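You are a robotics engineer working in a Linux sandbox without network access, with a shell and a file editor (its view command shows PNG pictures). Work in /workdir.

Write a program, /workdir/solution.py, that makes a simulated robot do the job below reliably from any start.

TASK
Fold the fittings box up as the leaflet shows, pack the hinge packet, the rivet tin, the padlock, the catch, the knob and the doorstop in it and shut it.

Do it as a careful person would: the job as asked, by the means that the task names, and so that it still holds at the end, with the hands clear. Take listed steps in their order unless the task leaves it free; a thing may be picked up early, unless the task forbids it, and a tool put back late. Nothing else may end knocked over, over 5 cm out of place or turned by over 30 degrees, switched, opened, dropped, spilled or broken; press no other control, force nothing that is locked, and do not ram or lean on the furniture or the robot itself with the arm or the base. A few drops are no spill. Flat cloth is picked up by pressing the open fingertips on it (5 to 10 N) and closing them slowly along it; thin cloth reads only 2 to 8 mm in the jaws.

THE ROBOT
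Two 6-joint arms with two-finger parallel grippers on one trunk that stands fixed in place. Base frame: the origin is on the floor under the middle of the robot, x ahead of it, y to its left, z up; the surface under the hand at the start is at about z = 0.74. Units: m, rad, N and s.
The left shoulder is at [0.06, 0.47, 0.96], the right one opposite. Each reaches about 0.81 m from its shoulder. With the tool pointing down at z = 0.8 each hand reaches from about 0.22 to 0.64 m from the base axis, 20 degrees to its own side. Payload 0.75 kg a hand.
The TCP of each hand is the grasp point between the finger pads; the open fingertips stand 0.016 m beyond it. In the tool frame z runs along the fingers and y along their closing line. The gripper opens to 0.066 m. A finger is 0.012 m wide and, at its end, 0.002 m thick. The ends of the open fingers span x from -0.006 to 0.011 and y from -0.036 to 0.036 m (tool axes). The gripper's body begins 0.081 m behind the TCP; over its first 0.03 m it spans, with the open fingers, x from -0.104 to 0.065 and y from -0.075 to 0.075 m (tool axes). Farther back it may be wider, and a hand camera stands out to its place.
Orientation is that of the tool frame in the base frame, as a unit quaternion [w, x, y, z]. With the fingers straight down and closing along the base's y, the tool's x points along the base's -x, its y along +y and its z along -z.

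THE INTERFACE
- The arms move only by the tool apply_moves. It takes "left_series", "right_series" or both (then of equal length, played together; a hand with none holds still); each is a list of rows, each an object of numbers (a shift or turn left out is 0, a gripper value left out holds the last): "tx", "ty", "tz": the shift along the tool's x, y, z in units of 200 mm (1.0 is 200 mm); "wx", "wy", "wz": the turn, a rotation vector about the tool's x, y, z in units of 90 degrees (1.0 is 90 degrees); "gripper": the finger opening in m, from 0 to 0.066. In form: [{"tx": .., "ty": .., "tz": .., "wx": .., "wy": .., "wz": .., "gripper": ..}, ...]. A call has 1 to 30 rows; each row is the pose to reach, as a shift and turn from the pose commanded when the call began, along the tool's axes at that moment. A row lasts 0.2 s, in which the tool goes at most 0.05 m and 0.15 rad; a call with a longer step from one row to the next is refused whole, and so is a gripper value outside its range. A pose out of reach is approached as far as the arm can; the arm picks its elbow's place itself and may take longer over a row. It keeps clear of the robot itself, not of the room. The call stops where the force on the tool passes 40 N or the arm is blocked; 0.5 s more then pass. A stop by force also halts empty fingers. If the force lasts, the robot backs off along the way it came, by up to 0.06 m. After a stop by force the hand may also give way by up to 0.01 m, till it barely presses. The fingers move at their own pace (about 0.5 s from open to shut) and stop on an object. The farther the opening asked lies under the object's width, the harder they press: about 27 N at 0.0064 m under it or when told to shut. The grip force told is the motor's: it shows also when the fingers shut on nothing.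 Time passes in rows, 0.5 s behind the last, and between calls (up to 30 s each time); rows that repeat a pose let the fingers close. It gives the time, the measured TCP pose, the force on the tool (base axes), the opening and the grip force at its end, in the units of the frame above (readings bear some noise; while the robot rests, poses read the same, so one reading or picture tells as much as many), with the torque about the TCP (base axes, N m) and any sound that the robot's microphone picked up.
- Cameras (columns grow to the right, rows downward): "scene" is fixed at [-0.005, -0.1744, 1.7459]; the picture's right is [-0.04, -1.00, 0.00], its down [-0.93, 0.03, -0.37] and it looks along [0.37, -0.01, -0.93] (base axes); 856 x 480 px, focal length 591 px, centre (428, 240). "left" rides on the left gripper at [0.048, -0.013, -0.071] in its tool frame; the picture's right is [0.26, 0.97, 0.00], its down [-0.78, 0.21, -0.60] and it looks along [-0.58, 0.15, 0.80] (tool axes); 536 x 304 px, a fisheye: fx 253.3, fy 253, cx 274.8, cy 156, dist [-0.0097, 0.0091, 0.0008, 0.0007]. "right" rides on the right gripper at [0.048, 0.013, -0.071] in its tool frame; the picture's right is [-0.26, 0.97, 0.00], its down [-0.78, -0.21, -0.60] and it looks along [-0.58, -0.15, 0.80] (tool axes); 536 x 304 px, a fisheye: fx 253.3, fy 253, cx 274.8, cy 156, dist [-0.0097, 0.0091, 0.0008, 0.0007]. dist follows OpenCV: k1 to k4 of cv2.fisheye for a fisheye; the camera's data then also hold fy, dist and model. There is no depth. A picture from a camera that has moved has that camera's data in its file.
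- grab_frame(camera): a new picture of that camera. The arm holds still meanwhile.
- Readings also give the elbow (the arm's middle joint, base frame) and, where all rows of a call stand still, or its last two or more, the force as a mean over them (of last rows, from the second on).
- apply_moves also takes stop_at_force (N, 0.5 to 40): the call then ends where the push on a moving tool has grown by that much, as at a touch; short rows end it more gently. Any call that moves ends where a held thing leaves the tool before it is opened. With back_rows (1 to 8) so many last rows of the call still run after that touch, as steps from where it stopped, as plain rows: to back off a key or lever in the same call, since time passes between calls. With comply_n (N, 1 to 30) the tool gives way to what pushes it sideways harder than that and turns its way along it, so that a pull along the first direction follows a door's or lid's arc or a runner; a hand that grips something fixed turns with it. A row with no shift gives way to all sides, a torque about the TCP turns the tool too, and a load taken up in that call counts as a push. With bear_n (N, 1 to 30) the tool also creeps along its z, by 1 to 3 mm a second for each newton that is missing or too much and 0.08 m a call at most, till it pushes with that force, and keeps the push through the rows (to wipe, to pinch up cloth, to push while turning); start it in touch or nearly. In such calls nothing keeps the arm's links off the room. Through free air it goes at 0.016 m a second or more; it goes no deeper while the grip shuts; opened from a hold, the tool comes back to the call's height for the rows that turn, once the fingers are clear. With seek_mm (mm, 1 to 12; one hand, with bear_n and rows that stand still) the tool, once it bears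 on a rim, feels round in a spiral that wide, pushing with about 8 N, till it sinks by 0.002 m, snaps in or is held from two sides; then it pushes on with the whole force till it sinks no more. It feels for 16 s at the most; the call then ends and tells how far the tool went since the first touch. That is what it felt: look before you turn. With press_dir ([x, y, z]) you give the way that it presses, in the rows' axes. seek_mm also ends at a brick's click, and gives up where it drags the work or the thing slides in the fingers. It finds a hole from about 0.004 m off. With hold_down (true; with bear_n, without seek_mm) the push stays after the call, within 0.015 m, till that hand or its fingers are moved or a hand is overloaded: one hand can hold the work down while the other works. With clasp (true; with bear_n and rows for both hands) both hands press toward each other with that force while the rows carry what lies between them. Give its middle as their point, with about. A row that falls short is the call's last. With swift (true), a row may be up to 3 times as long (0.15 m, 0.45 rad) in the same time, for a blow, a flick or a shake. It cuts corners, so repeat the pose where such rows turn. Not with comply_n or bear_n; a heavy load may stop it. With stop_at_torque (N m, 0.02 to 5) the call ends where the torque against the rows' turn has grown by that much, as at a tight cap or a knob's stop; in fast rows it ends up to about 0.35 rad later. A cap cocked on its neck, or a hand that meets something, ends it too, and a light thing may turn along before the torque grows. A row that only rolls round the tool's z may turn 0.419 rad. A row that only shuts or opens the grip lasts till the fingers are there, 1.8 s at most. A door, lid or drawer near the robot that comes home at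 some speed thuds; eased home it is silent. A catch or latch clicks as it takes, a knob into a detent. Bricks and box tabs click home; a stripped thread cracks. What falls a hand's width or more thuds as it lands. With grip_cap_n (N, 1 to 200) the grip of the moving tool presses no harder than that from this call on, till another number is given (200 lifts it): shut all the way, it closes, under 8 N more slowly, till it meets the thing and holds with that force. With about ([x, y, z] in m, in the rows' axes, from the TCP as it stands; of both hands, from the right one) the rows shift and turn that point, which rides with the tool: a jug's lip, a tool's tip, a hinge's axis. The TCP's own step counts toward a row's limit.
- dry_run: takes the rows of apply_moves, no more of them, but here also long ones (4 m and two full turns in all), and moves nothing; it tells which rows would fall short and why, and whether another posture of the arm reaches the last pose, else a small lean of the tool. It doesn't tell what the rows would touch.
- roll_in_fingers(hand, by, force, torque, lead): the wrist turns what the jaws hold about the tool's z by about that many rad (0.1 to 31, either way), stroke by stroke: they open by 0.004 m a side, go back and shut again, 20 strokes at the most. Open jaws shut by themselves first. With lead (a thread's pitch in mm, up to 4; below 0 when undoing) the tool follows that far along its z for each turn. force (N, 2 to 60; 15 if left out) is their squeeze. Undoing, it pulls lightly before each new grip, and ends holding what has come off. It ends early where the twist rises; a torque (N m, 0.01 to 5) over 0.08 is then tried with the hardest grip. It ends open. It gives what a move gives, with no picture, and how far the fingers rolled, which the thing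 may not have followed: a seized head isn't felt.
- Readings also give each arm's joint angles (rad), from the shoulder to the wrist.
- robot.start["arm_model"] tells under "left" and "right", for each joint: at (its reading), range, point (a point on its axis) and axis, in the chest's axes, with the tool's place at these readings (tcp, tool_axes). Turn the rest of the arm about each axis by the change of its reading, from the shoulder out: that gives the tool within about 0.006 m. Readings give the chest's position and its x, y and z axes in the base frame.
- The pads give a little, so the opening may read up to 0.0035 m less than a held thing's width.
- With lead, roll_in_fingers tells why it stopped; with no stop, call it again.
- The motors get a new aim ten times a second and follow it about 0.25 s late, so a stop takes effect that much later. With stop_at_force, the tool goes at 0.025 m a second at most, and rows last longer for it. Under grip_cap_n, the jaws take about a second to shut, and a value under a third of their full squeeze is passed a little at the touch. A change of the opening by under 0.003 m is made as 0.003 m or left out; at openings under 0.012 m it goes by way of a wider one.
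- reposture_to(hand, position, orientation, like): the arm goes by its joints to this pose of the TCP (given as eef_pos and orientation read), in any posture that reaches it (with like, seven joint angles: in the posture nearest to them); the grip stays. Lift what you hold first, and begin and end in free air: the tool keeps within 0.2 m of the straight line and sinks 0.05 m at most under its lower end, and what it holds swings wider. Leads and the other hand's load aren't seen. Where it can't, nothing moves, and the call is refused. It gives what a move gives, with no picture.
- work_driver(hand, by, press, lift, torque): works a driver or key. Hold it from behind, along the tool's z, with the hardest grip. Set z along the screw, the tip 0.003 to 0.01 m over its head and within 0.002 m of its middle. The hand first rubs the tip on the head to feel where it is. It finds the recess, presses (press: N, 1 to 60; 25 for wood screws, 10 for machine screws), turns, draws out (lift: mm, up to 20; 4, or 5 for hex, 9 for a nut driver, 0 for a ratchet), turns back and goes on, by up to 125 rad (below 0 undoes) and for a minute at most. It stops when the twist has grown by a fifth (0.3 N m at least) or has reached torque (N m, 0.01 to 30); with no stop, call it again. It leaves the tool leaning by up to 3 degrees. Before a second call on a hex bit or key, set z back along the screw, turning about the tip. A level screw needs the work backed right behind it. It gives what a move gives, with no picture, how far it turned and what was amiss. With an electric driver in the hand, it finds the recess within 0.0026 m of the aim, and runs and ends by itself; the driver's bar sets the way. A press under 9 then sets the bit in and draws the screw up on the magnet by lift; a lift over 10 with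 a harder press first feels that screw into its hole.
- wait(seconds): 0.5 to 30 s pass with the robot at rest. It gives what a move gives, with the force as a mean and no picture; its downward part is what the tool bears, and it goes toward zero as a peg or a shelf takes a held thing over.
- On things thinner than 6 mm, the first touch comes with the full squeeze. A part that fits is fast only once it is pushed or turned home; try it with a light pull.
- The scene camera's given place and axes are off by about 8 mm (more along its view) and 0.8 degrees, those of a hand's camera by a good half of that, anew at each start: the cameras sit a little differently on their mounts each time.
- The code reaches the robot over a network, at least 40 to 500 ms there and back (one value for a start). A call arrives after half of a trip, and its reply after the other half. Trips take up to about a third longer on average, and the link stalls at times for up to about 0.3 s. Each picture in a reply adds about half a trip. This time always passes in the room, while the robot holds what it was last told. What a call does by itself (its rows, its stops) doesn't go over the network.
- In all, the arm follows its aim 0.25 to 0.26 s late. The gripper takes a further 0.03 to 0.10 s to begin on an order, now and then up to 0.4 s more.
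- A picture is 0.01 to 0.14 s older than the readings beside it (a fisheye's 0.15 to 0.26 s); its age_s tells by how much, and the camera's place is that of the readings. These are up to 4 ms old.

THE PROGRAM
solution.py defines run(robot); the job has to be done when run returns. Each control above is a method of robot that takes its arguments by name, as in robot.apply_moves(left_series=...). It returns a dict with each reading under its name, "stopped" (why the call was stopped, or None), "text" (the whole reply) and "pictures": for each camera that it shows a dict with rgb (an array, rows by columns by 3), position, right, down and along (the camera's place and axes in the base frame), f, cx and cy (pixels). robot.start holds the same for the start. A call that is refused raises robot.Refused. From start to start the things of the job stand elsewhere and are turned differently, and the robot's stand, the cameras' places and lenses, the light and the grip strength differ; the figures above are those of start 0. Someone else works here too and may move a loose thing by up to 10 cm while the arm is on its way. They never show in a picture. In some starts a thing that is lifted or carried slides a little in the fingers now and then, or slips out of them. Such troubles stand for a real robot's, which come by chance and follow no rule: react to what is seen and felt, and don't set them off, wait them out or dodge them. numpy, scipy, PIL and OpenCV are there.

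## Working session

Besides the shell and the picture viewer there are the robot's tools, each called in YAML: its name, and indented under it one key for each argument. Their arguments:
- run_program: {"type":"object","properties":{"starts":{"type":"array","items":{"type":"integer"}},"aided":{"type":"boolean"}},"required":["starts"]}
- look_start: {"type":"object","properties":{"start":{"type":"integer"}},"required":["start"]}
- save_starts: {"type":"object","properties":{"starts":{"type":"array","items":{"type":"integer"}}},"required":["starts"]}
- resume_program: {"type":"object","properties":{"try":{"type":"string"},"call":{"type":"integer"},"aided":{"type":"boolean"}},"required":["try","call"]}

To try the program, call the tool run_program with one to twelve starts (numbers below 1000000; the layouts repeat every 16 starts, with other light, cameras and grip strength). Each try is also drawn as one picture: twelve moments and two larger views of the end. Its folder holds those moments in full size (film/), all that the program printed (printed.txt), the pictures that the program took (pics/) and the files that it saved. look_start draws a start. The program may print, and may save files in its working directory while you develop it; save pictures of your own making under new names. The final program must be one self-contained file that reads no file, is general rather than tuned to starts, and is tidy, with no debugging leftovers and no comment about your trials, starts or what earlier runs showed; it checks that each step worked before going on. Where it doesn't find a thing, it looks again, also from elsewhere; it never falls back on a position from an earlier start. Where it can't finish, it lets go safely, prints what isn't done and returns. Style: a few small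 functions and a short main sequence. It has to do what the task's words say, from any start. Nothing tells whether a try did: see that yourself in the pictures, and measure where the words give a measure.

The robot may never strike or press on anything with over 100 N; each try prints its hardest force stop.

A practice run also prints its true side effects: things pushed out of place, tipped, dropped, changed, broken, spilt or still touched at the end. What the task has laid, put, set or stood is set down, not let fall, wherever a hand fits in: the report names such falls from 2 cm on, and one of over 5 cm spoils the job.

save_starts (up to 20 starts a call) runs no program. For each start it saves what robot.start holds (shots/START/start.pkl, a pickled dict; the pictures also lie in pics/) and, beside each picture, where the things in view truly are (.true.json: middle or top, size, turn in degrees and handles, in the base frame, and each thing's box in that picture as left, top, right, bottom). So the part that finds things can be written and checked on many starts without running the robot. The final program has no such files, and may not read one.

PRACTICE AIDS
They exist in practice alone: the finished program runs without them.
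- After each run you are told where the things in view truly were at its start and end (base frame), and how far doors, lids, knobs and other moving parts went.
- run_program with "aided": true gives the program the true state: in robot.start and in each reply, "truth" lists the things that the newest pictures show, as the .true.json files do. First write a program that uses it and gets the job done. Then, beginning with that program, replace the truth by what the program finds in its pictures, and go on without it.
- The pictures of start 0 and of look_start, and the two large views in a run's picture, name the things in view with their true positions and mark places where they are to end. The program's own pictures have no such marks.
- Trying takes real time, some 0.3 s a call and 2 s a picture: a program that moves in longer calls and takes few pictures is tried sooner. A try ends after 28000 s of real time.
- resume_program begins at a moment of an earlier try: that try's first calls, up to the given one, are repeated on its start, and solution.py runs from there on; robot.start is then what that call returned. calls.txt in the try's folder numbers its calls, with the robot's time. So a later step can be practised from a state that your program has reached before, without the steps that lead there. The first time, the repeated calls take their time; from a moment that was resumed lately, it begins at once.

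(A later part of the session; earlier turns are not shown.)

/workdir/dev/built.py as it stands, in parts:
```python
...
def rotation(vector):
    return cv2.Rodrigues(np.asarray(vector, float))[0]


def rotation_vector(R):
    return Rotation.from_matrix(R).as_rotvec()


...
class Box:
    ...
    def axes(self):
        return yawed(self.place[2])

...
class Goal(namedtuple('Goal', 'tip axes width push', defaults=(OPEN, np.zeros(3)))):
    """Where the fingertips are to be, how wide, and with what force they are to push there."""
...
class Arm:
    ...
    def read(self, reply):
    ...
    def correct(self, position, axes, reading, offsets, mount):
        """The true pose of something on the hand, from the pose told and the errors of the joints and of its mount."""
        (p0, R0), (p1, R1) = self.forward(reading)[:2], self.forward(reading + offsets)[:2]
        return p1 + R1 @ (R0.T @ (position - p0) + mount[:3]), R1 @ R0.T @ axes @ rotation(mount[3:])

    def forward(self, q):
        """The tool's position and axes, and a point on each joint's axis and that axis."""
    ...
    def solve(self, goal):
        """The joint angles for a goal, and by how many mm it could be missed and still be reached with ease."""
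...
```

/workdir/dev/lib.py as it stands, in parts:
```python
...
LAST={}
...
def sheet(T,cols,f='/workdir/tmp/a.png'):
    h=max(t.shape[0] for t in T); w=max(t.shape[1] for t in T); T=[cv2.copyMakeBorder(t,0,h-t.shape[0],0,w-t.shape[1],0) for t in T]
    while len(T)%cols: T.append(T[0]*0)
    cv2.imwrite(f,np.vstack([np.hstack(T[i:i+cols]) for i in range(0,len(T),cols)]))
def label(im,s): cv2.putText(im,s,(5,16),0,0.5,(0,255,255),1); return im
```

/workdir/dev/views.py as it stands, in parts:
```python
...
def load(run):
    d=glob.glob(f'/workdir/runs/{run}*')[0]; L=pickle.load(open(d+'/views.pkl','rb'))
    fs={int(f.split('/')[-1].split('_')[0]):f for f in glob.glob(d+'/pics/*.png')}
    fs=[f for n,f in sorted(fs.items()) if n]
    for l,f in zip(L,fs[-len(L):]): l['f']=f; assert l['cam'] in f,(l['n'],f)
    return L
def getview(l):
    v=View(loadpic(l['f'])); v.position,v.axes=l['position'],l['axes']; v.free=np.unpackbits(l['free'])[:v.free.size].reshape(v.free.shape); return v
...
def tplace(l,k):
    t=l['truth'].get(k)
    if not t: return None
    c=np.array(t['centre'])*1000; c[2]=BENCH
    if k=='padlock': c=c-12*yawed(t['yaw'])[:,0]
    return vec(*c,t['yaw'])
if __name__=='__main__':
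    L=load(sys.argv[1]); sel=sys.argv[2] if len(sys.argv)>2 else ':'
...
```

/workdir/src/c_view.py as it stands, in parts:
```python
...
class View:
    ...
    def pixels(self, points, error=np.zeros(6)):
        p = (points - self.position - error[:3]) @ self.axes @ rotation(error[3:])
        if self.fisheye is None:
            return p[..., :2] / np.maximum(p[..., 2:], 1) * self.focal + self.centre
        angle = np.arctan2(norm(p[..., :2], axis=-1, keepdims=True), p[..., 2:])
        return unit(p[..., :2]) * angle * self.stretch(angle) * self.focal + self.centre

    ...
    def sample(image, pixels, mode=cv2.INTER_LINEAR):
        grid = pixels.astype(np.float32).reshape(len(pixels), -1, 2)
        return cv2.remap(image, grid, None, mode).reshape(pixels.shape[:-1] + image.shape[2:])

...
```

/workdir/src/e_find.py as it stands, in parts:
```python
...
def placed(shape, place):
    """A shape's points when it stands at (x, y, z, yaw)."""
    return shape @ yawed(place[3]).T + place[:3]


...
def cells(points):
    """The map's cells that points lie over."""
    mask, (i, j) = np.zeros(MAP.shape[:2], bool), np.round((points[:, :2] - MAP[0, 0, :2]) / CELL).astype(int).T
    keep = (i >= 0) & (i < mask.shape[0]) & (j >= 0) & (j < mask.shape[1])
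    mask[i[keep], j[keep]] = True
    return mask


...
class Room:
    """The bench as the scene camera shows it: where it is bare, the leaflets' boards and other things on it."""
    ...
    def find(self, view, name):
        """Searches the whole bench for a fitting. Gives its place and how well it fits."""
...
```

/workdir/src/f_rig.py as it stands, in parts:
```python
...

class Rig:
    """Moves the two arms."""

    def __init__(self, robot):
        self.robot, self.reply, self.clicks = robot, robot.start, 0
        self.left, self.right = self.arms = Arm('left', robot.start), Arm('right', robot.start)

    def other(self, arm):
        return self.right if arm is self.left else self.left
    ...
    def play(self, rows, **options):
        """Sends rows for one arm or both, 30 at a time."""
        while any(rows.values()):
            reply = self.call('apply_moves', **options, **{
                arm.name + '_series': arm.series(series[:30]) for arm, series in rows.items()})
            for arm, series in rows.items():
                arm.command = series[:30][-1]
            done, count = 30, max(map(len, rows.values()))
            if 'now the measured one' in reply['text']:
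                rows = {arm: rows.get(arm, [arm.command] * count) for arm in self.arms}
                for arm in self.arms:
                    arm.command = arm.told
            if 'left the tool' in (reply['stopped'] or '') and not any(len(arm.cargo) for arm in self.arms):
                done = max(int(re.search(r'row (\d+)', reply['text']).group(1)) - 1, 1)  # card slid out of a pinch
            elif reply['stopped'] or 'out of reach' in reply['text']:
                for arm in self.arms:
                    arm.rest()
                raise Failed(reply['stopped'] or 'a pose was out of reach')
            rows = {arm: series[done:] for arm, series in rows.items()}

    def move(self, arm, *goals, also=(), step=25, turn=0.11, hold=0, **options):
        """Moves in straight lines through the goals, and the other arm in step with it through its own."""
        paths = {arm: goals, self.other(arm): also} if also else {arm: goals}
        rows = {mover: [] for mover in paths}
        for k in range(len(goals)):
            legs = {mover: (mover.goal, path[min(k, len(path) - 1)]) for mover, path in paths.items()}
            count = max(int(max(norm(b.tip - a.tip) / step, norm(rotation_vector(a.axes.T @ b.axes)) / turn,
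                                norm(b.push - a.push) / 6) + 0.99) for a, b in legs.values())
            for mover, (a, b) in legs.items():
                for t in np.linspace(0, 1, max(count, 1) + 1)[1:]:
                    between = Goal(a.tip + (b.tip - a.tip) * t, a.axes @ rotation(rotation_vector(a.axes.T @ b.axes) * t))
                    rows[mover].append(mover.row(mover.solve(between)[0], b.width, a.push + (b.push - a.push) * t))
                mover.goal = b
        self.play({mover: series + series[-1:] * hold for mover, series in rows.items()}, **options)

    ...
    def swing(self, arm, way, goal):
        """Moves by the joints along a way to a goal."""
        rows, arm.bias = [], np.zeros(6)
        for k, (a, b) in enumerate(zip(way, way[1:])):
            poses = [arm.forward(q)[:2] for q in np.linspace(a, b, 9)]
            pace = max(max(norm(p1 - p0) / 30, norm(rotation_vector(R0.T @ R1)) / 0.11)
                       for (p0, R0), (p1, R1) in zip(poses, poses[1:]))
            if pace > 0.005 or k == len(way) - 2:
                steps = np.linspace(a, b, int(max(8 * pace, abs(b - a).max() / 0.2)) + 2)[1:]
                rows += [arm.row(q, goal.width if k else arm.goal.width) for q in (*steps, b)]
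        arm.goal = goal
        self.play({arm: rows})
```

run_program:
  starts: [1,2,4,6,8,9,10]
  aided: true

```text
start 1: the program ran to its end; ended at 117 s after 51 calls; force stops 0; side effects: none; picture: runs/060_start1/film.png
truly, at the start (base frame, m): fittings box middle [0.39, 0.049, 0.741], turned 178.0 degrees; hinge packet middle [0.348, -0.34, 0.75], turned -32.0 degrees; fittings box inside top [0.389, 0.048, 0.743], turned 178.0 degrees; rivet tin middle [0.555, -0.208, 0.75], turned 45.0 degrees; padlock middle [0.691, -0.293, 0.748], turned -155.0 degrees; catch middle [0.415, 0.367, 0.748], turned 116.0 degrees; knob middle [0.294, 0.367, 0.752], turned 133.0 degrees; doorstop middle [0.579, 0.17, 0.751], turned -27.0 degrees; fittings box wall top middle [0.393, 0.178, 0.741], turned to -0.0 degrees (shut 90.0, open 0.0); fittings box inner wall middle [0.394, 0.206, 0.741], turned to -0.0 degrees (shut 90.0, open 0.0); fittings box front wall middle [0.392, 0.149, 0.741], turned to -0.0 degrees (shut 90.0, open 0.0); fittings box right front ear middle [0.27, 0.153, 0.741], turned to -0.0 degrees (shut 90.0, open 0.0); fittings box left front ear middle [0.514, 0.146, 0.741], turned to -0.0 degrees (shut 90.0, open 0.0); fittings box right side middle [0.267, 0.053, 0.741], turned to 0.0 degrees (shut 90.0, open 0.0); die spring middle [0.326, -0.882, 0.762], turned -90.0 degrees; fittings box left side middle [0.512, 0.046, 0.741], turned to 0.0 degrees (shut 90.0, open 0.0)
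truly, at the end (base frame, m): fittings box middle [0.39, 0.049, 0.741], turned 178.0 degrees; hinge packet middle [0.348, -0.34, 0.75], turned -32.0 degrees; fittings box inside top [0.389, 0.048, 0.743], turned 178.0 degrees; rivet tin middle [0.555, -0.208, 0.75], turned 45.0 degrees; padlock middle [0.691, -0.293, 0.748], turned -155.0 degrees; catch middle [0.415, 0.367, 0.748], turned 116.0 degrees; knob middle [0.294, 0.367, 0.752], turned 133.0 degrees; doorstop middle [0.579, 0.17, 0.751], turned -27.0 degrees; electrode cap middle [0.351, 0.645, 0.752], turned -90.0 degrees; blue hose tail middle [0.363, 0.425, 0.773], turned -90.0 degrees; red hose tail middle [0.439, 0.425, 0.773], turned -90.0 degrees; die spring middle [0.326, -0.882, 0.762], turned -90.0 degrees; die spring middle [0.406, -0.882, 0.762], turned -90.0 degrees; leaflet middle [0.689, 0.58, 0.873], turned -90.0 degrees
truly, parts that move: fittings box wall top turns from 90 (shut) to 0 (open) degrees: -0 at the start, -0 to -0 on the way, -0 at the end; fittings box inner wall turns from 90 (shut) to 0 (open) degrees: -0 at the start, -0 to -0 on the way, -0 at the end; fittings box front wall turns from 90 (shut) to 0 (open) degrees: -0 at the start, -0 to -0 on the way, -0 at the end; fittings box right front ear turns from 90 (shut) to 0 (open) degrees: -0 at the start, -0 to -0 on the way, -0 at the end; fittings box left front ear turns from 90 (shut) to 0 (open) degrees: -0 at the start, -0 to -0 on the way, -0 at the end; fittings box right side turns from 90 (shut) to 0 (open) degrees: 0 at the start, 0 to 0 on the way, 0 at the end; fittings box left side turns from 90 (shut) to 0 (open) degrees: 0 at the start, 0 to 0 on the way, 0 at the end; fittings box back wall turns from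 90 (shut) to 0 (open) degrees: -0 at the start, -0 to -0 on the way, -0 at the end

start 2: the program ran to its end; ended at 129 s after 54 calls; force stops 0; side effects: none; picture: runs/060_start2/film.png
truly, at the start (base frame, m): fittings box middle [0.434, -0.006, 0.741], turned 171.0 degrees; hinge packet middle [0.415, -0.48, 0.75], turned 177.0 degrees; fittings box inside top [0.433, -0.008, 0.743], turned 171.0 degrees; rivet tin middle [0.328, -0.354, 0.75], turned 100.0 degrees; padlock middle [0.519, -0.403, 0.748], turned 176.0 degrees; catch middle [0.536, 0.209, 0.748], turned -7.0 degrees; knob middle [0.323, 0.276, 0.752], turned 88.0 degrees; doorstop middle [0.472, 0.254, 0.751], turned -100.0 degrees; fittings box lid flap middle [0.39, -0.287, 0.741], turned to 0.0 degrees (shut 90.0, open 0.0); fittings box right front ear middle [0.328, 0.111, 0.741], turned to -0.0 degrees (shut 90.0, open 0.0); fittings box lid middle [0.404, -0.198, 0.741], turned to 0.0 degrees (shut 90.0, open 0.0); fittings box right side middle [0.313, 0.013, 0.741], turned to 0.0 degrees (shut 90.0, open 0.0); fittings box front wall middle [0.449, 0.093, 0.741], turned to -0.0 degrees (shut 90.0, open 0.0); fittings box left lid wing middle [0.514, -0.218, 0.741], turned to 0.0 degrees (shut 90.0, open 0.0); fittings box wall top middle [0.453, 0.121, 0.741], turned to -0.0 degrees (shut 90.0, open 0.0); fittings box inner wall middle [0.457, 0.149, 0.741], turned to -0.0 degrees (shut 90.0, open 0.0)
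truly, at the end (base frame, m): fittings box middle [0.434, -0.006, 0.741], turned 171.0 degrees; hinge packet middle [0.415, -0.48, 0.75], turned 177.0 degrees; fittings box inside top [0.433, -0.008, 0.743], turned 171.0 degrees; rivet tin middle [0.328, -0.354, 0.75], turned 100.0 degrees; padlock middle [0.519, -0.403, 0.748], turned 176.0 degrees; catch middle [0.536, 0.209, 0.748], turned -7.0 degrees; knob middle [0.323, 0.276, 0.752], turned 88.0 degrees; doorstop middle [0.472, 0.254, 0.751], turned -100.0 degrees; water tube middle [0.363, 0.635, 0.783], turned -90.0 degrees; electrode cap middle [0.351, 0.545, 0.752], turned -90.0 degrees; flat hinge middle [0.331, 0.835, 0.759], turned -90.0 degrees; tabbed flap middle [0.201, 0.835, 0.764], turned -90.0 degrees; blue hose tail middle [0.363, 0.325, 0.773], turned -90.0 degrees; red hose tail middle [0.439, 0.325, 0.773], turned -90.0 degrees; fittings box lid flap middle [0.39, -0.287, 0.741], turned to 0.0 degrees (shut 90.0, open 0.0); die spring middle [0.326, -0.982, 0.762], turned -90.0 degrees
truly, parts that move: fittings box lid flap turns from 90 (shut) to 0 (open) degrees: 0 at the start, 0 to 0 on the way, 0 at the end; fittings box right front ear turns from 90 (shut) to 0 (open) degrees: -0 at the start, -0 to -0 on the way, -0 at the end; fittings box lid turns from 90 (shut) to 0 (open) degrees: 0 at the start, 0 to 0 on the way, 0 at the end; fittings box right side turns from 90 (shut) to 0 (open) degrees: 0 at the start, 0 to 0 on the way, 0 at the end; fittings box front wall turns from 90 (shut) to 0 (open) degrees: -0 at the start, -0 to -0 on the way, -0 at the end; fittings box left lid wing turns from 90 (shut) to 0 (open) degrees: 0 at the start, 0 to 0 on the way, 0 at the end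; fittings box wall top turns from 90 (shut) to 0 (open) degrees: -0 at the start, -0 to -0 on the way, -0 at the end; fittings box inner wall turns from 90 (shut) to 0 (open) degrees: -0 at the start, -0 to -0 on the way, -0 at the end

start 4: the program ran to its end; ended at 127 s after 52 calls; force stops 0; side effects: none; picture: runs/060_start4/film.png
truly, at the start (base frame, m): fittings box middle [0.459, -0.005, 0.741], turned -172.0 degrees; hinge packet middle [0.383, -0.355, 0.75], turned -170.0 degrees; fittings box inside top [0.459, -0.007, 0.743], turned -172.0 degrees; rivet tin middle [0.288, -0.333, 0.75], turned 8.0 degrees; padlock middle [0.543, -0.38, 0.748], turned 105.0 degrees; catch middle [0.533, 0.265, 0.748], turned 125.0 degrees; knob middle [0.652, 0.172, 0.752], turned 58.0 degrees; doorstop middle [0.304, 0.2, 0.751], turned 117.0 degrees; fittings box right front ear middle [0.323, 0.076, 0.741], turned to -0.0 degrees (shut 90.0, open 0.0); fittings box front wall middle [0.444, 0.094, 0.741], turned to -0.0 degrees (shut 90.0, open 0.0); fittings box wall top middle [0.44, 0.122, 0.741], turned to -0.0 degrees (shut 90.0, open 0.0); fittings box inner wall middle [0.436, 0.15, 0.741], turned to -0.0 degrees (shut 90.0, open 0.0); fittings box right side middle [0.338, -0.023, 0.741], turned to 0.0 degrees (shut 90.0, open 0.0); fittings box right lid wing middle [0.377, -0.217, 0.741], turned to 0.0 degrees (shut 90.0, open 0.0); fittings box lid middle [0.487, -0.197, 0.741], turned to 0.0 degrees (shut 90.0, open 0.0); fittings box lid flap middle [0.5, -0.286, 0.741], turned to 0.0 degrees (shut 90.0, open 0.0)
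truly, at the end (base frame, m): fittings box middle [0.459, -0.005, 0.741], turned -172.0 degrees; hinge packet middle [0.324, -0.398, 0.75], turned -160.0 degrees; fittings box inside top [0.459, -0.007, 0.743], turned -172.0 degrees; rivet tin middle [0.288, -0.333, 0.75], turned 8.0 degrees; padlock middle [0.543, -0.38, 0.748], turned 105.0 degrees; catch middle [0.533, 0.265, 0.748], turned 125.0 degrees; knob middle [0.652, 0.172, 0.752], turned 58.0 degrees; doorstop middle [0.304, 0.2, 0.751], turned 117.0 degrees; water tube middle [0.363, 0.685, 0.783], turned -90.0 degrees; electrode cap middle [0.351, 0.595, 0.752], turned -90.0 degrees; blue hose tail middle [0.363, 0.375, 0.773], turned -90.0 degrees; red hose tail middle [0.439, 0.375, 0.773], turned -90.0 degrees; flat hinge middle [0.331, 0.885, 0.759], turned -90.0 degrees; tabbed flap middle [0.201, 0.885, 0.764], turned -90.0 degrees; die spring middle [0.326, -0.932, 0.762], turned -90.0 degrees; die spring middle [0.406, -0.932, 0.762], turned -90.0 degrees
truly, parts that move: fittings box right front ear turns from 90 (shut) to 0 (open) degrees: -0 at the start, -0 to -0 on the way, -0 at the end; fittings box front wall turns from 90 (shut) to 0 (open) degrees: -0 at the start, -0 to -0 on the way, -0 at the end; fittings box wall top turns from 90 (shut) to 0 (open) degrees: -0 at the start, -0 to -0 on the way, -0 at the end; fittings box inner wall turns from 90 (shut) to 0 (open) degrees: -0 at the start, -0 to -0 on the way, -0 at the end; fittings box right side turns from 90 (shut) to 0 (open) degrees: 0 at the start, 0 to 0 on the way, 0 at the end; fittings box right lid wing turns from 90 (shut) to 0 (open) degrees: 0 at the start, 0 to 0 on the way, 0 at the end; fittings box lid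 turns from 90 (shut) to 0 (open) degrees: 0 at the start, 0 to 0 on the way, 0 at the end; fittings box lid flap turns from 90 (shut) to 0 (open) degrees: 0 at the start, 0 to 0 on the way, 0 at the end

start 6: the program crashed; ended at 134 s after 58 calls; force stops 0; side effects: none; picture: runs/060_start6/film.png
truly, at the start (base frame, m): fittings box middle [0.421, -0.152, 0.741], turned 150.0 degrees; hinge packet middle [0.376, -0.529, 0.75], turned -164.0 degrees; fittings box inside top [0.421, -0.154, 0.743], turned 150.0 degrees; rivet tin middle [0.27, -0.492, 0.75], turned -15.0 degrees; padlock middle [0.498, -0.443, 0.748], turned 114.0 degrees; catch middle [0.552, 0.046, 0.748], turned -85.0 degrees; knob middle [0.461, 0.134, 0.752], turned -98.0 degrees; doorstop middle [0.619, 0.208, 0.751], turned -13.0 degrees; fittings box right front ear middle [0.365, -0.005, 0.741], turned to -0.0 degrees (shut 90.0, open 0.0); fittings box right side middle [0.315, -0.092, 0.741], turned to 0.0 degrees (shut 90.0, open 0.0); fittings box left lid wing middle [0.42, -0.379, 0.741], turned to 0.0 degrees (shut 90.0, open 0.0); fittings box wall top middle [0.485, -0.041, 0.741], turned to -0.0 degrees (shut 90.0, open 0.0); fittings box front wall middle [0.471, -0.066, 0.741], turned to -0.0 degrees (shut 90.0, open 0.0); fittings box inner wall middle [0.5, -0.016, 0.741], turned to -0.0 degrees (shut 90.0, open 0.0); fittings box lid middle [0.325, -0.321, 0.741], turned to -0.0 degrees (shut 90.0, open 0.0); fittings box left back ear middle [0.478, -0.299, 0.741], turned to 0.0 degrees (shut 90.0, open 0.0)
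truly, at the end (base frame, m): fittings box middle [0.421, -0.152, 0.741], turned 150.0 degrees; hinge packet middle [0.376, -0.529, 0.75], turned -164.0 degrees; fittings box inside top [0.421, -0.154, 0.743], turned 150.0 degrees; rivet tin middle [0.27, -0.492, 0.75], turned -15.0 degrees; padlock middle [0.498, -0.443, 0.748], turned 114.0 degrees; catch middle [0.552, 0.046, 0.748], turned -85.0 degrees; knob middle [0.461, 0.134, 0.752], turned -98.0 degrees; doorstop middle [0.619, 0.208, 0.751], turned -13.0 degrees; red hose tail middle [0.439, 0.325, 0.773], turned -90.0 degrees; fittings box inner wall middle [0.5, -0.016, 0.741], turned to -0.0 degrees (shut 90.0, open 0.0); leaflet middle [0.69, 0.48, 0.873], turned -90.0 degrees; blue hose tail middle [0.363, 0.325, 0.773], turned -90.0 degrees; fittings box wall top middle [0.485, -0.041, 0.741], turned to -0.0 degrees (shut 90.0, open 0.0); leaflet middle [0.726, -0.076, 0.873], turned -91.0 degrees; fittings box front wall middle [0.471, -0.066, 0.741], turned to -0.0 degrees (shut 90.0, open 0.0); fittings box right front ear middle [0.365, -0.005, 0.741], turned to -0.0 degrees (shut 90.0, open 0.0)
truly, parts that move: fittings box right front ear turns from 90 (shut) to 0 (open) degrees: -0 at the start, -0 to -0 on the way, -0 at the end; fittings box right side turns from 90 (shut) to 0 (open) degrees: 0 at the start, 0 to 0 on the way, 0 at the end; fittings box left lid wing turns from 90 (shut) to 0 (open) degrees: 0 at the start, 0 to 0 on the way, 0 at the end; fittings box wall top turns from 90 (shut) to 0 (open) degrees: -0 at the start, -0 to -0 on the way, -0 at the end; fittings box front wall turns from 90 (shut) to 0 (open) degrees: -0 at the start, -0 to -0 on the way, -0 at the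 end; fittings box inner wall turns from 90 (shut) to 0 (open) degrees: -0 at the start, -0 to -0 on the way, -0 at the end; fittings box lid turns from 90 (shut) to 0 (open) degrees: -0 at the start, -0 to -0 on the way, -0 at the end; fittings box left back ear turns from 90 (shut) to 0 (open) degrees: 0 at the start, 0 to 0 on the way, 0 at the end
Traceback (most recent call last):
  File "/workdir/dev/built.py", line 672, in call
    reply = getattr(self.robot, control)(**arguments)
Refused: row 1 steps farther than a row can; nothing moved

During handling of the above exception, another exception occurred:

Traceback (most recent call last):
  File "solution.py", line 20, in run
    job.park(); job.view()
    ~~~~~~~~^^
  File "/workdir/dev/built.py", line 868, in park
    self.travel(arm, arm.park)
    ~~~~~~~~~~~^^^^^^^^^^^^^^^
  File "/workdir/dev/built.py", line 863, in travel
    self.swing(arm, self.route(arm, goal, self.obstacles()), goal)
    ~~~~~~~~~~^^^^^^^^^^^^^^^^^^^^^^^^^^^^^^^^^^^^^^^^^^^^^^^^^^^^
  File "/workdir/dev/built.py", line 781, in swing
    self.play({arm: rows})
    ~~~~~~~~~^^^^^^^^^^^^^
  File "/workdir/dev/built.py", line 688, in play
    reply = self.call('apply_moves', **options, **{
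  File "/workdir/dev/built.py", line 918, in call
    try: r=_call(self,control,**a)
           ~~~~~^^^^^^^^^^^^^^^^^^
  File "/workdir/dev/built.py", line 674, in call
    raise Failed(f'a call was refused: {refusal}')
built.Failed: a call was refused: row 1 steps farther than a row can; nothing moved

start 8: the program ran to its end; ended at 108 s after 46 calls; force stops 0; side effects: none; picture: runs/060_start8/film.png
truly, at the start (base frame, m): fittings box middle [0.349, -0.024, 0.741], turned 153.0 degrees; hinge packet middle [0.308, -0.38, 0.75], turned 151.0 degrees; fittings box inside top [0.349, -0.025, 0.743], turned 153.0 degrees; rivet tin middle [0.501, -0.356, 0.75], turned 149.0 degrees; padlock middle [0.422, -0.358, 0.748], turned 8.0 degrees; catch middle [0.25, 0.198, 0.748], turned 0.0 degrees; knob middle [0.633, 0.281, 0.752], turned -103.0 degrees; doorstop middle [0.295, 0.284, 0.751], turned 34.0 degrees; fittings box front wall middle [0.395, 0.065, 0.741], turned to -0.0 degrees (shut 90.0, open 0.0); fittings box wall top middle [0.408, 0.091, 0.741], turned to -0.0 degrees (shut 90.0, open 0.0); fittings box right front ear middle [0.286, 0.121, 0.741], turned to -0.0 degrees (shut 90.0, open 0.0); fittings box inner wall middle [0.421, 0.116, 0.741], turned to -0.0 degrees (shut 90.0, open 0.0); fittings box right side middle [0.241, 0.032, 0.741], turned to 0.0 degrees (shut 90.0, open 0.0); fittings box left front ear middle [0.504, 0.01, 0.741], turned to -0.0 degrees (shut 90.0, open 0.0); fittings box lid middle [0.261, -0.197, 0.741], turned to -0.0 degrees (shut 90.0, open 0.0); fittings box back wall middle [0.304, -0.113, 0.741], turned to -0.0 degrees (shut 90.0, open 0.0)
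truly, at the end (base frame, m): fittings box middle [0.349, -0.024, 0.741], turned 153.0 degrees; hinge packet middle [0.308, -0.38, 0.75], turned 151.0 degrees; fittings box inside top [0.349, -0.025, 0.743], turned 153.0 degrees; rivet tin middle [0.501, -0.356, 0.75], turned 149.0 degrees; padlock middle [0.422, -0.358, 0.748], turned 8.0 degrees; catch middle [0.25, 0.198, 0.748], turned 0.0 degrees; knob middle [0.633, 0.281, 0.752], turned -103.0 degrees; doorstop middle [0.295, 0.284, 0.751], turned 34.0 degrees; water tube middle [0.313, 0.685, 0.783], turned -90.0 degrees; electrode cap middle [0.301, 0.595, 0.752], turned -90.0 degrees; blue hose tail middle [0.313, 0.375, 0.773], turned -90.0 degrees; red hose tail middle [0.389, 0.375, 0.773], turned -90.0 degrees; tabbed flap middle [0.151, 0.885, 0.764], turned -90.0 degrees; leaflet middle [0.648, 0.554, 0.873], turned -88.0 degrees; die spring middle [0.276, -0.932, 0.762], turned -90.0 degrees; die spring middle [0.356, -0.932, 0.762], turned -90.0 degrees
truly, parts that move: fittings box front wall turns from 90 (shut) to 0 (open) degrees: -0 at the start, -0 to -0 on the way, -0 at the end; fittings box wall top turns from 90 (shut) to 0 (open) degrees: -0 at the start, -0 to -0 on the way, -0 at the end; fittings box right front ear turns from 90 (shut) to 0 (open) degrees: -0 at the start, -0 to -0 on the way, -0 at the end; fittings box inner wall turns from 90 (shut) to 0 (open) degrees: -0 at the start, -0 to -0 on the way, -0 at the end; fittings box right side turns from 90 (shut) to 0 (open) degrees: 0 at the start, 0 to 0 on the way, 0 at the end; fittings box left front ear turns from 90 (shut) to 0 (open) degrees: -0 at the start, -0 to -0 on the way, -0 at the end; fittings box lid turns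 from 90 (shut) to 0 (open) degrees: -0 at the start, -0 to -0 on the way, -0 at the end; fittings box back wall turns from 90 (shut) to 0 (open) degrees: -0 at the start, -0 to -0 on the way, -0 at the end

start 9: the program ran to its end; ended at 139 s after 56 calls; force stops 0; side effects: none; picture: runs/060_start9/film.png
truly, at the start (base frame, m): fittings box middle [0.443, -0.047, 0.741], turned -176.0 degrees; hinge packet middle [0.328, -0.502, 0.75], turned -64.0 degrees; fittings box inside top [0.443, -0.048, 0.743], turned -176.0 degrees; rivet tin middle [0.313, -0.386, 0.75], turned 135.0 degrees; padlock middle [0.491, -0.45, 0.748], turned -85.0 degrees; catch middle [0.425, 0.192, 0.748], turned 7.0 degrees; knob middle [0.314, 0.234, 0.752], turned -50.0 degrees; doorstop middle [0.648, 0.127, 0.751], turned 109.0 degrees; fittings box right front ear middle [0.314, 0.045, 0.741], turned to -0.0 degrees (shut 90.0, open 0.0); fittings box wall top middle [0.434, 0.082, 0.741], turned to -0.0 degrees (shut 90.0, open 0.0); fittings box front wall middle [0.436, 0.053, 0.741], turned to -0.0 degrees (shut 90.0, open 0.0); fittings box inner wall middle [0.432, 0.11, 0.741], turned to -0.0 degrees (shut 90.0, open 0.0); fittings box right side middle [0.321, -0.055, 0.741], turned to 0.0 degrees (shut 90.0, open 0.0); fittings box left front ear middle [0.558, 0.061, 0.741], turned to -0.0 degrees (shut 90.0, open 0.0); fittings box right back ear middle [0.327, -0.154, 0.741], turned to 0.0 degrees (shut 90.0, open 0.0); fittings box right lid wing middle [0.344, -0.251, 0.741], turned to 0.0 degrees (shut 90.0, open 0.0)
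truly, at the end (base frame, m): fittings box middle [0.443, -0.047, 0.741], turned -176.0 degrees; hinge packet middle [0.328, -0.502, 0.75], turned -64.0 degrees; fittings box inside top [0.443, -0.048, 0.743], turned -176.0 degrees; rivet tin middle [0.313, -0.386, 0.75], turned 135.0 degrees; padlock middle [0.491, -0.45, 0.748], turned -85.0 degrees; catch middle [0.425, 0.192, 0.748], turned 7.0 degrees; knob middle [0.314, 0.234, 0.752], turned -50.0 degrees; doorstop middle [0.648, 0.127, 0.751], turned 109.0 degrees; water tube middle [0.363, 0.635, 0.783], turned -90.0 degrees; electrode cap middle [0.351, 0.545, 0.752], turned -90.0 degrees; blue hose tail middle [0.363, 0.325, 0.773], turned -90.0 degrees; red hose tail middle [0.439, 0.325, 0.773], turned -90.0 degrees; fittings box lid flap middle [0.461, -0.33, 0.741], turned to 0.0 degrees (shut 90.0, open 0.0); die spring middle [0.326, -0.982, 0.762], turned -90.0 degrees; leaflet middle [0.69, 0.48, 0.873], turned -90.0 degrees; die spring middle [0.406, -0.982, 0.762], turned -90.0 degrees
truly, parts that move: fittings box right front ear turns from 90 (shut) to 0 (open) degrees: -0 at the start, -0 to -0 on the way, -0 at the end; fittings box wall top turns from 90 (shut) to 0 (open) degrees: -0 at the start, -0 to -0 on the way, -0 at the end; fittings box front wall turns from 90 (shut) to 0 (open) degrees: -0 at the start, -0 to -0 on the way, -0 at the end; fittings box inner wall turns from 90 (shut) to 0 (open) degrees: -0 at the start, -0 to -0 on the way, -0 at the end; fittings box right side turns from 90 (shut) to 0 (open) degrees: 0 at the start, 0 to 0 on the way, 0 at the end; fittings box left front ear turns from 90 (shut) to 0 (open) degrees: -0 at the start, -0 to -0 on the way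, -0 at the end; fittings box right back ear turns from 90 (shut) to 0 (open) degrees: 0 at the start, 0 to 0 on the way, 0 at the end; fittings box right lid wing turns from 90 (shut) to 0 (open) degrees: 0 at the start, 0 to 0 on the way, 0 at the end

start 10: the program ran to its end; ended at 114 s after 56 calls; force stops 0; side effects: none; picture: runs/060_start10/film.png
truly, at the start (base frame, m): fittings box middle [0.48, 0.035, 0.741], turned 170.0 degrees; hinge packet middle [0.412, -0.391, 0.75], turned 131.0 degrees; fittings box inside top [0.48, 0.033, 0.743], turned 170.0 degrees; rivet tin middle [0.414, -0.305, 0.75], turned 167.0 degrees; padlock middle [0.507, -0.371, 0.748], turned -151.0 degrees; catch middle [0.482, 0.292, 0.748], turned -152.0 degrees; knob middle [0.271, 0.013, 0.752], turned 76.0 degrees; doorstop middle [0.276, 0.212, 0.751], turned 116.0 degrees; fittings box right lid wing middle [0.336, -0.14, 0.741], turned to 0.0 degrees (shut 90.0, open 0.0); fittings box lid flap middle [0.43, -0.245, 0.741], turned to 0.0 degrees (shut 90.0, open 0.0); fittings box lid middle [0.446, -0.157, 0.741], turned to 0.0 degrees (shut 90.0, open 0.0); fittings box right front ear middle [0.377, 0.155, 0.741], turned to -0.0 degrees (shut 90.0, open 0.0); fittings box right side middle [0.36, 0.056, 0.741], turned to 0.0 degrees (shut 90.0, open 0.0); fittings box right back ear middle [0.342, -0.042, 0.741], turned to 0.0 degrees (shut 90.0, open 0.0); fittings box back wall middle [0.462, -0.063, 0.741], turned to -0.0 degrees (shut 90.0, open 0.0); fittings box left lid wing middle [0.555, -0.179, 0.741], turned to 0.0 degrees (shut 90.0, open 0.0)
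truly, at the end (base frame, m): fittings box middle [0.48, 0.035, 0.741], turned 170.0 degrees; hinge packet middle [0.412, -0.391, 0.75], turned 131.0 degrees; fittings box inside top [0.48, 0.033, 0.743], turned 170.0 degrees; rivet tin middle [0.414, -0.305, 0.75], turned 167.0 degrees; padlock middle [0.507, -0.371, 0.748], turned -151.0 degrees; catch middle [0.482, 0.292, 0.748], turned -152.0 degrees; knob middle [0.271, 0.013, 0.752], turned 76.0 degrees; doorstop middle [0.276, 0.212, 0.751], turned 116.0 degrees; water tube middle [0.363, 0.735, 0.783], turned -90.0 degrees; electrode cap middle [0.351, 0.645, 0.752], turned -90.0 degrees; blue hose tail middle [0.363, 0.425, 0.773], turned -90.0 degrees; red hose tail middle [0.439, 0.425, 0.773], turned -90.0 degrees; die spring middle [0.326, -0.882, 0.762], turned -90.0 degrees; die spring middle [0.406, -0.882, 0.762], turned -90.0 degrees; leaflet middle [0.69, 0.58, 0.873], turned -90.0 degrees
truly, parts that move: fittings box right lid wing turns from 90 (shut) to 0 (open) degrees: 0 at the start, 0 to 0 on the way, 0 at the end; fittings box lid flap turns from 90 (shut) to 0 (open) degrees: 0 at the start, 0 to 0 on the way, 0 at the end; fittings box lid turns from 90 (shut) to 0 (open) degrees: 0 at the start, 0 to 0 on the way, 0 at the end; fittings box right front ear turns from 90 (shut) to 0 (open) degrees: -0 at the start, -0 to -0 on the way, -0 at the end; fittings box right side turns from 90 (shut) to 0 (open) degrees: 0 at the start, 0 to 0 on the way, 0 at the end; fittings box right back ear turns from 90 (shut) to 0 (open) degrees: 0 at the start, 0 to 0 on the way, 0 at the end; fittings box back wall turns from 90 (shut) to 0 (open) degrees: -0 at the start, -0 to -0 on the way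, -0 at the end; fittings box left lid wing turns from 90 (shut) to 0 (open) degrees: 0 at the start, 0 to 0 on the way, 0 at the end
```

```bash
cd /workdir; for r in runs/060*; do echo $r; grep -v '^sight.* 0\.[4-9]' $r/log.txt | cut -c1-200; done
```

```text
runs/060_start1
search [-4.9 -8.5  0.4] 0.6198011490201003
seen 4
seen 3
box [ 2.2 -8.9 -0. ] misfit [0.3 0.2 0.4 0.8 0.8 0.6 0.4 0.7]
[-1.3 -0.1 -0.4  6.2 -1.3  1. ] [-0.2 -0.   0.2 -2.5  0.4  2.4] [ 8.3  1.2 -8.9] [ 5.9  0.1 -3.3] [ 3.   0.8 -6.1]
runs/060_start10
search [-8.6 -4.6 -0.5] 0.6111830841108934
seen 4
seen 4
box [-0.3 -2.4 -0.5] misfit [0.5 1.3 1.3 1.2 1.5 1.  0.9 1.2 0.8]
[-0.4 -0.5  0.4  2.4 -0.7  1.2] [-1.9 -0.9  1.   4.8  0.4  2.5] [ 2.5  1.5 -4. ] [ 5.  -2.5 -4.3] [ 5.1  3.4 -2.4]
runs/060_start2
search [ 4.  13.3 -0.9] 0.5301176876740703
seen 4
seen 4
box [-0.3 -1.   0.2] misfit [0.8 0.5 1.3 0.7 1.  1.1 0.7 1.  1.6]
[-0.7 -0.4  0.2  2.6 -0.3 -1.4] [ 0.  -0.3  0.3 -0.1 -0.2  0.7] [-1.8 -5.1  3.7] [-0.4  2.2  1.7] [-0.7 -9.7  9.1]
runs/060_start4
search [-8.1 11.4  0.3] 0.5609087241925027
seen 4
seen 4
box [6.  4.4 0.4] misfit [0.7 1.1 0.9 1.3 1.7 0.9 1.  0.7 1. ]
[ 0.9  0.2  0.  -3.6 -1.4 -1.1] [-0.1  0.2 -0.7  1.4 -1.2  1. ] [-5.6 -1.5  3.9] [-5.7  2.4  4. ] [ 9.1 -3.4 -3.9]
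runs/060_start6
search [-32.6   9.    0.5] 0.5833269598474231
seen 4
seen 4
box [-7.2 -1.3  0.3] misfit [1.  0.8 1.  0.6 1.2 0.5 0.6 0.4 0.9]
[-0.5  0.   0.1  1.1  2.6  0.1] [ 0.  -0.5  0.8  0.3  0.7 -1.3] [-4.2  3.9 11.3] [ 1.5 -4.4 -2.8] [ 13.3  -6.3 -12.9]
runs/060_start8
search [ -5.5 -10.   -0.1] 0.48118439873650226
seen 3
seen 4
box [-0.  -3.4 -0.7] misfit [0.8 1.4 0.9 1.3 1.3 0.9 0.8 1.3]
[ 1.2 -0.3  0.  -1.4 -1.5  5.7] [-0.8 -0.3  0.4  0.4  1.4  0.2] [-5.3 -1.7  4.9] [-2.  -1.2 -0.5] [ 3.1  6.6 -2.2]
   route 36 left 21 4 [5, -18]
   route 40 left 21 6 [-18, 47]
runs/060_start9
search [-6.2 13.4 -0.9] 0.5786655829051088
seen 4
seen 4
box [-1.   0.6 -0.2] misfit [0.5 0.8 1.  0.8 1.2 0.6 1.1 0.3 1. ]
[ 0.  -0.2 -0.1  0.3  0.3  4.4] [-1.4 -0.6  0.9  3.6 -0.8  4.2] [-5.4 -3.7  4.4] [-0.5 -1.1  0.8] [ 2.  -7.5 -8. ]
```

```bash
cd /workdir && cat > dev/t.py <<'E'
from views import *
st=pickle.load(open('/workdir/shots/0/start.pkl','rb')); arms={h:Arm(h,st) for h in('left','right')}
T=[]
for run in ['059_start0','059_start7']+[f'060_start{n}' for n in(1,2,4,6,8,9,10)]:
    L=load(run); E=L[-1]['errors']
    for k,h in enumerate(arms):
        l=[l for l in L if l['cam']==h][0]; v=getview(l); a=arms[h]; q=l['arms'][h]['reading']
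        v.position,v.axes=a.correct(*v.told,q,E[12*k:12*k+6],E[12*k+6:12*k+12]); p,R=a.forward(q+E[12*k:12*k+6])[:2]; w=l['arms'][h]['width']/2
        p=p+(l['arms'][h]['position']-a.forward(l['arms'][h]['q'])[0])
        for s in(1,-1):
            P=p+vec((-1,w,17.5),(8,w,17.5),(8,w+2,17.5),(-1,w+2,17.5))*(1,s,1)@R.T; px=v.pixels(P); x0,y0=(px.mean(0)-16).astype(int)
            im=cv2.resize((255*(v.rgb[y0:y0+32,x0:x0+32,::-1]/255)**0.6).astype(np.uint8),None,fx=6,fy=6,interpolation=cv2.INTER_CUBIC)
            cv2.polylines(im,[((px-(x0,y0)+0.5)*6).round().astype(np.int32)],True,(0,255,0),1); T.append(label(im,run[4:]+h[0]))
sheet(T,8)
E
python3 dev/t.py
```

```text
(no output)
```

View /workdir/tmp/a.png

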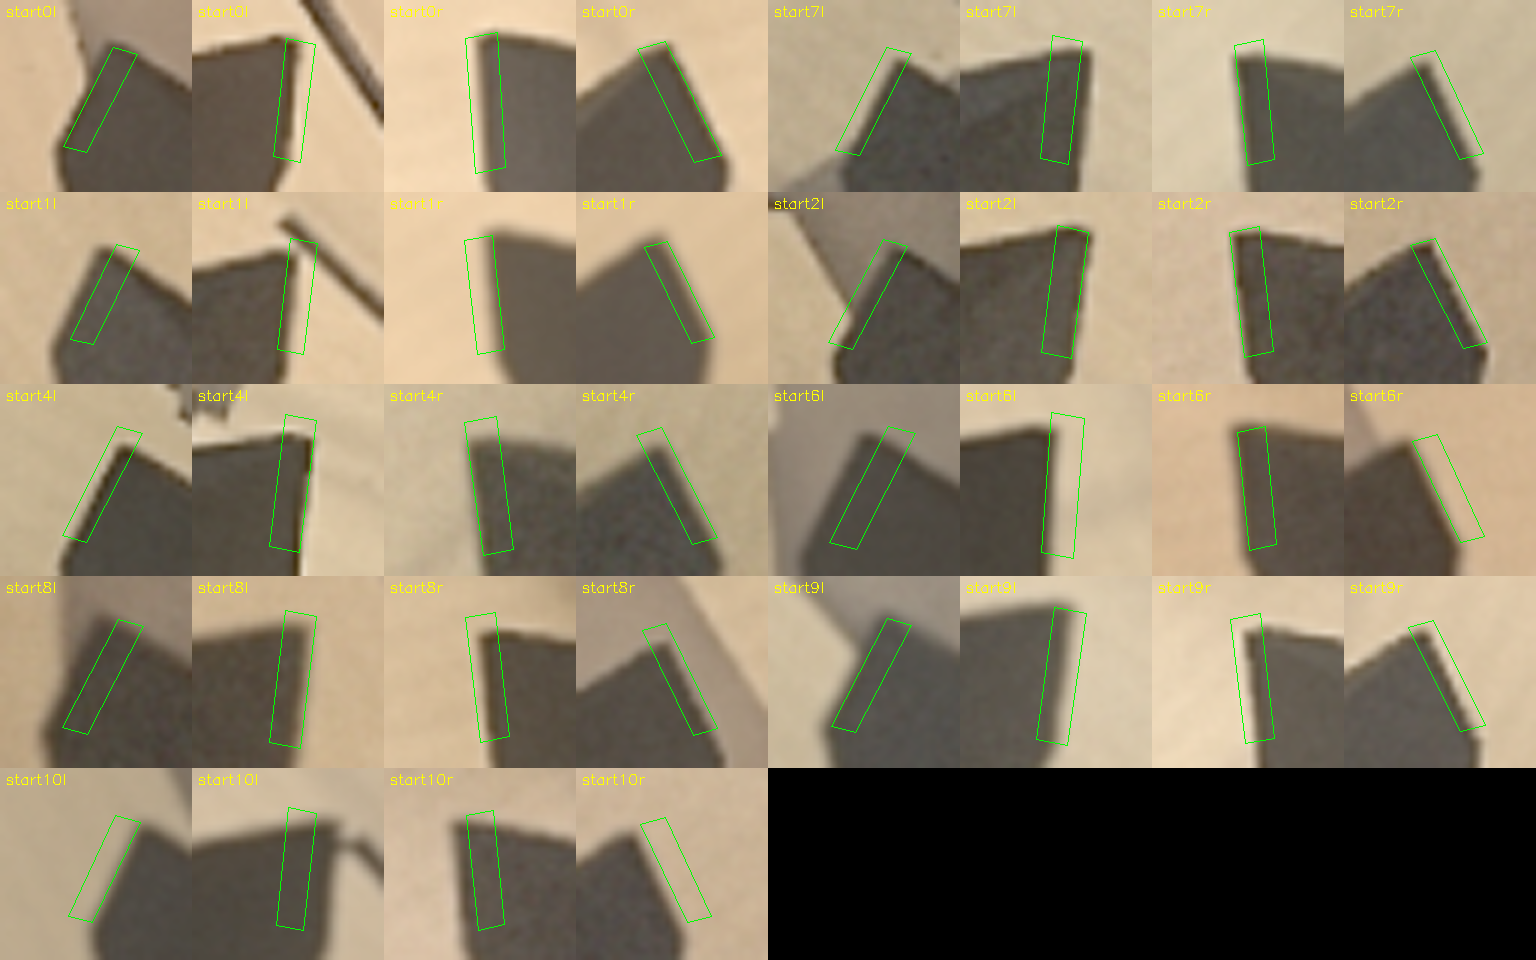

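```bash
cd /workdir && python3 - <<'E'
p='/workdir/src/f_rig.py'; s=open(p).read()
s=s.replace('''        while any(rows.values()):
            reply =''','''        while any(rows.values()):
            rows = paced(rows)
            reply =''')
s=s.replace('''class Rig:''','''def between(a, b, t):
    """The pose that lies a part t of the way from pose a to pose b."""
    return a[0] + (b[0] - a[0]) * t, a[1] @ rotation(rotation_vector(a[1].T @ b[1]) * t)


def strides(a, b, step, turn):
    """How many steps of some length and turn lie between two poses."""
    return max(norm(b[0] - a[0]) / step, norm(rotation_vector(a[1].T @ b[1])) / turn)


def paced(rows):
    """Each arm's rows, with more put in wherever a step would be longer than the robot allows."""
    result = {arm: [arm.command] for arm in rows}
    for moment in zip(*rows.values()):
        legs = [(series, series[-1], row) for series, row in zip(result.values(), moment)]
        count = 1 + int(max(strides(a, b, 48, 0.145) for _, a, b in legs))
        for series, a, b in legs:
            series += [(*between(a, b, (k + 1) / count), b[2]) for k in range(count)]
    return {arm: series[1:] for arm, series in result.items()}


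class Rig:''')
s=s.replace('''            count = max(int(max(norm(b.tip - a.tip) / step, norm(rotation_vector(a.axes.T @ b.axes)) / turn,
                                norm(b.push - a.push) / 6) + 0.99) for a, b in legs.values())
            for mover, (a, b) in legs.items():
                for t in np.linspace(0, 1, max(count, 1) + 1)[1:]:
                    between = Goal(a.tip + (b.tip - a.tip) * t, a.axes @ rotation(rotation_vector(a.axes.T @ b.axes) * t))
                    rows[mover].append(mover.row(mover.solve(between)[0], b.width, a.push + (b.push - a.push) * t))
''','''            count = max(max(strides(a, b, step, turn), norm(b.push - a.push) / 6, 1) for a, b in legs.values())
            for mover, (a, b) in legs.items():
                for t in np.linspace(0, 1, int(count + 1.99))[1:]:
                    q = mover.solve(Goal(*between(a, b, t)))[0]
                    rows[mover].append(mover.row(q, b.width, a.push + (b.push - a.push) * t))
''')
s=s.replace('''            pace = max(max(norm(p1 - p0) / 30, norm(rotation_vector(R0.T @ R1)) / 0.11)
                       for (p0, R0), (p1, R1) in zip(poses, poses[1:]))
''','''            pace = max(strides(*leg, 35, 0.125) for leg in zip(poses, poses[1:]))
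''')
open(p,'w').write(s)
E
cat > dev/ev3.py <<'E'
from views import *
RUNS=['059_start0','059_start7']+[f'060_start{n}' for n in(1,2,4,6,8,9,10)]
def show(v,room,found={}):
    im=np.clip(v.sample(v.rgb,v.pixels(MAP)),0,255)[...,::-1].astype(np.uint8).copy(); im[room.bare,1]+=35; im[room.clutter,2]=255; im[cells(room.boards[room.boards[:,2]<745])]=(255,0,255)
    for k,p in found.items():
        for q in placed(FITTINGS[k].shape,p): cv2.circle(im,tuple(((q[:2]-MAP[0,0,:2])/CELL)[::-1].round().astype(int).tolist()),0,(0,255,255))
    return im[::-1,::-1].copy()
def check(run,l):
    v=getview(l); b=Box(*l['box'][0],l['box'][1]); t=time.time(); room=Room(v,b); o=run; found={}
    for k in FITTINGS:
        p,s=room.find(v,k); c=tplace(l,k); m=FITTINGS[k].turns
        wrong=max([0]+[s for p,s in LAST['found'] if norm(p[:2]-c[:2])>25]); right=[(p,s) for p,s in LAST['found'] if norm(p[:2]-c[:2])<=25]
        o+=f" | {k[:3]} " +' '.join(f"{s:.2f} {norm(p[:2]-c[:2]):.0f} {((p[3]-c[3]+m/2)%m-m/2) if m else 0:.0f}" for p,s in right[:1])+(f' W{wrong:.2f}' if wrong>0.15 else '')
        if s>0.4: found[k]=p
    print(o,f'{time.time()-t:.1f}s'); return label(show(v,room,found),run)
if __name__=='__main__':
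    runs=[r.split('/')[-1] for a in sys.argv[1:] for r in sorted(glob.glob(f'/workdir/runs/{a}*'))] or RUNS
    sheet([check(r,[l for l in load(r) if l['cam']=='scene'][2]) for r in runs],3)
E
python3 dev/ev3.py
```

```text
059_start0 | hin 0.91 4 -2 W0.26 | riv 0.84 4 0 | pad 0.47 4 2 W0.54 | cat 0.88 3 4 W0.34 | kno 0.89 2 0 W0.60 | doo 0.91 2 0 W0.55 0.4s
059_start7 | hin 0.89 4 0 W0.23 | riv 0.86 7 0 | pad 0.80 5 -1 W0.68 | cat 0.86 10 4 W0.32 | kno 0.82 8 0 W0.51 | doo 0.83 8 0 W0.55 0.3s
060_start1 | hin 0.93 9 -1 W0.48 | riv 0.87 10 0 | pad 0.72 10 5 W0.55 | cat 0.90 10 0 W0.39 | kno 0.91 12 0 W0.55 | doo 0.84 12 0 W0.60 0.3s
060_start2 | hin 0.89 1 -1 W0.24 | riv 0.95 1 0 | pad 0.28 3 -10 W0.65 | cat 0.74 1 -8 W0.53 | kno 0.84 2 0 W0.49 | doo 0.76 3 0 W0.55 0.3s
060_start4 | hin 0.88 11 -1 W0.25 | riv 0.89 8 0 | pad 0.75 9 -4 W0.54 | cat 0.91 8 -5 W0.50 | kno 0.83 5 0 W0.54 | doo 0.77 7 0 W0.56 0.3s
060_start6 | hin 0.84 6 -1 W0.21 | riv 0.79 7 0 | pad 0.73 6 4 W0.69 | cat 0.82 8 -5 W0.56 | kno 0.75 10 0 W0.55 | doo 0.87 10 0 W0.58 0.3s
060_start8 | hin 0.89 5 -2 W0.53 | riv 0.82 9 0 | pad 0.52 6 8 W0.69 | cat 0.79 5 0 W0.60 | kno 0.83 9 0 W0.56 | doo 0.90 5 0 W0.55 0.3s
060_start9 | hin 0.85 4 0 W0.21 | riv 0.81 0 0 | pad 0.71 1 6 W0.70 | cat 0.80 1 -7 W0.50 | kno 0.86 2 0 W0.61 | doo 0.92 1 0 W0.57 0.3s
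060_start10 | hin 0.85 4 0 W0.32 | riv 0.91 1 0 W0.25 | pad 0.42 4 -1 W0.50 | cat 0.85 3 2 W0.37 | kno 0.76 2 0 W0.55 | doo 0.78 1 0 W0.57 0.3s
```

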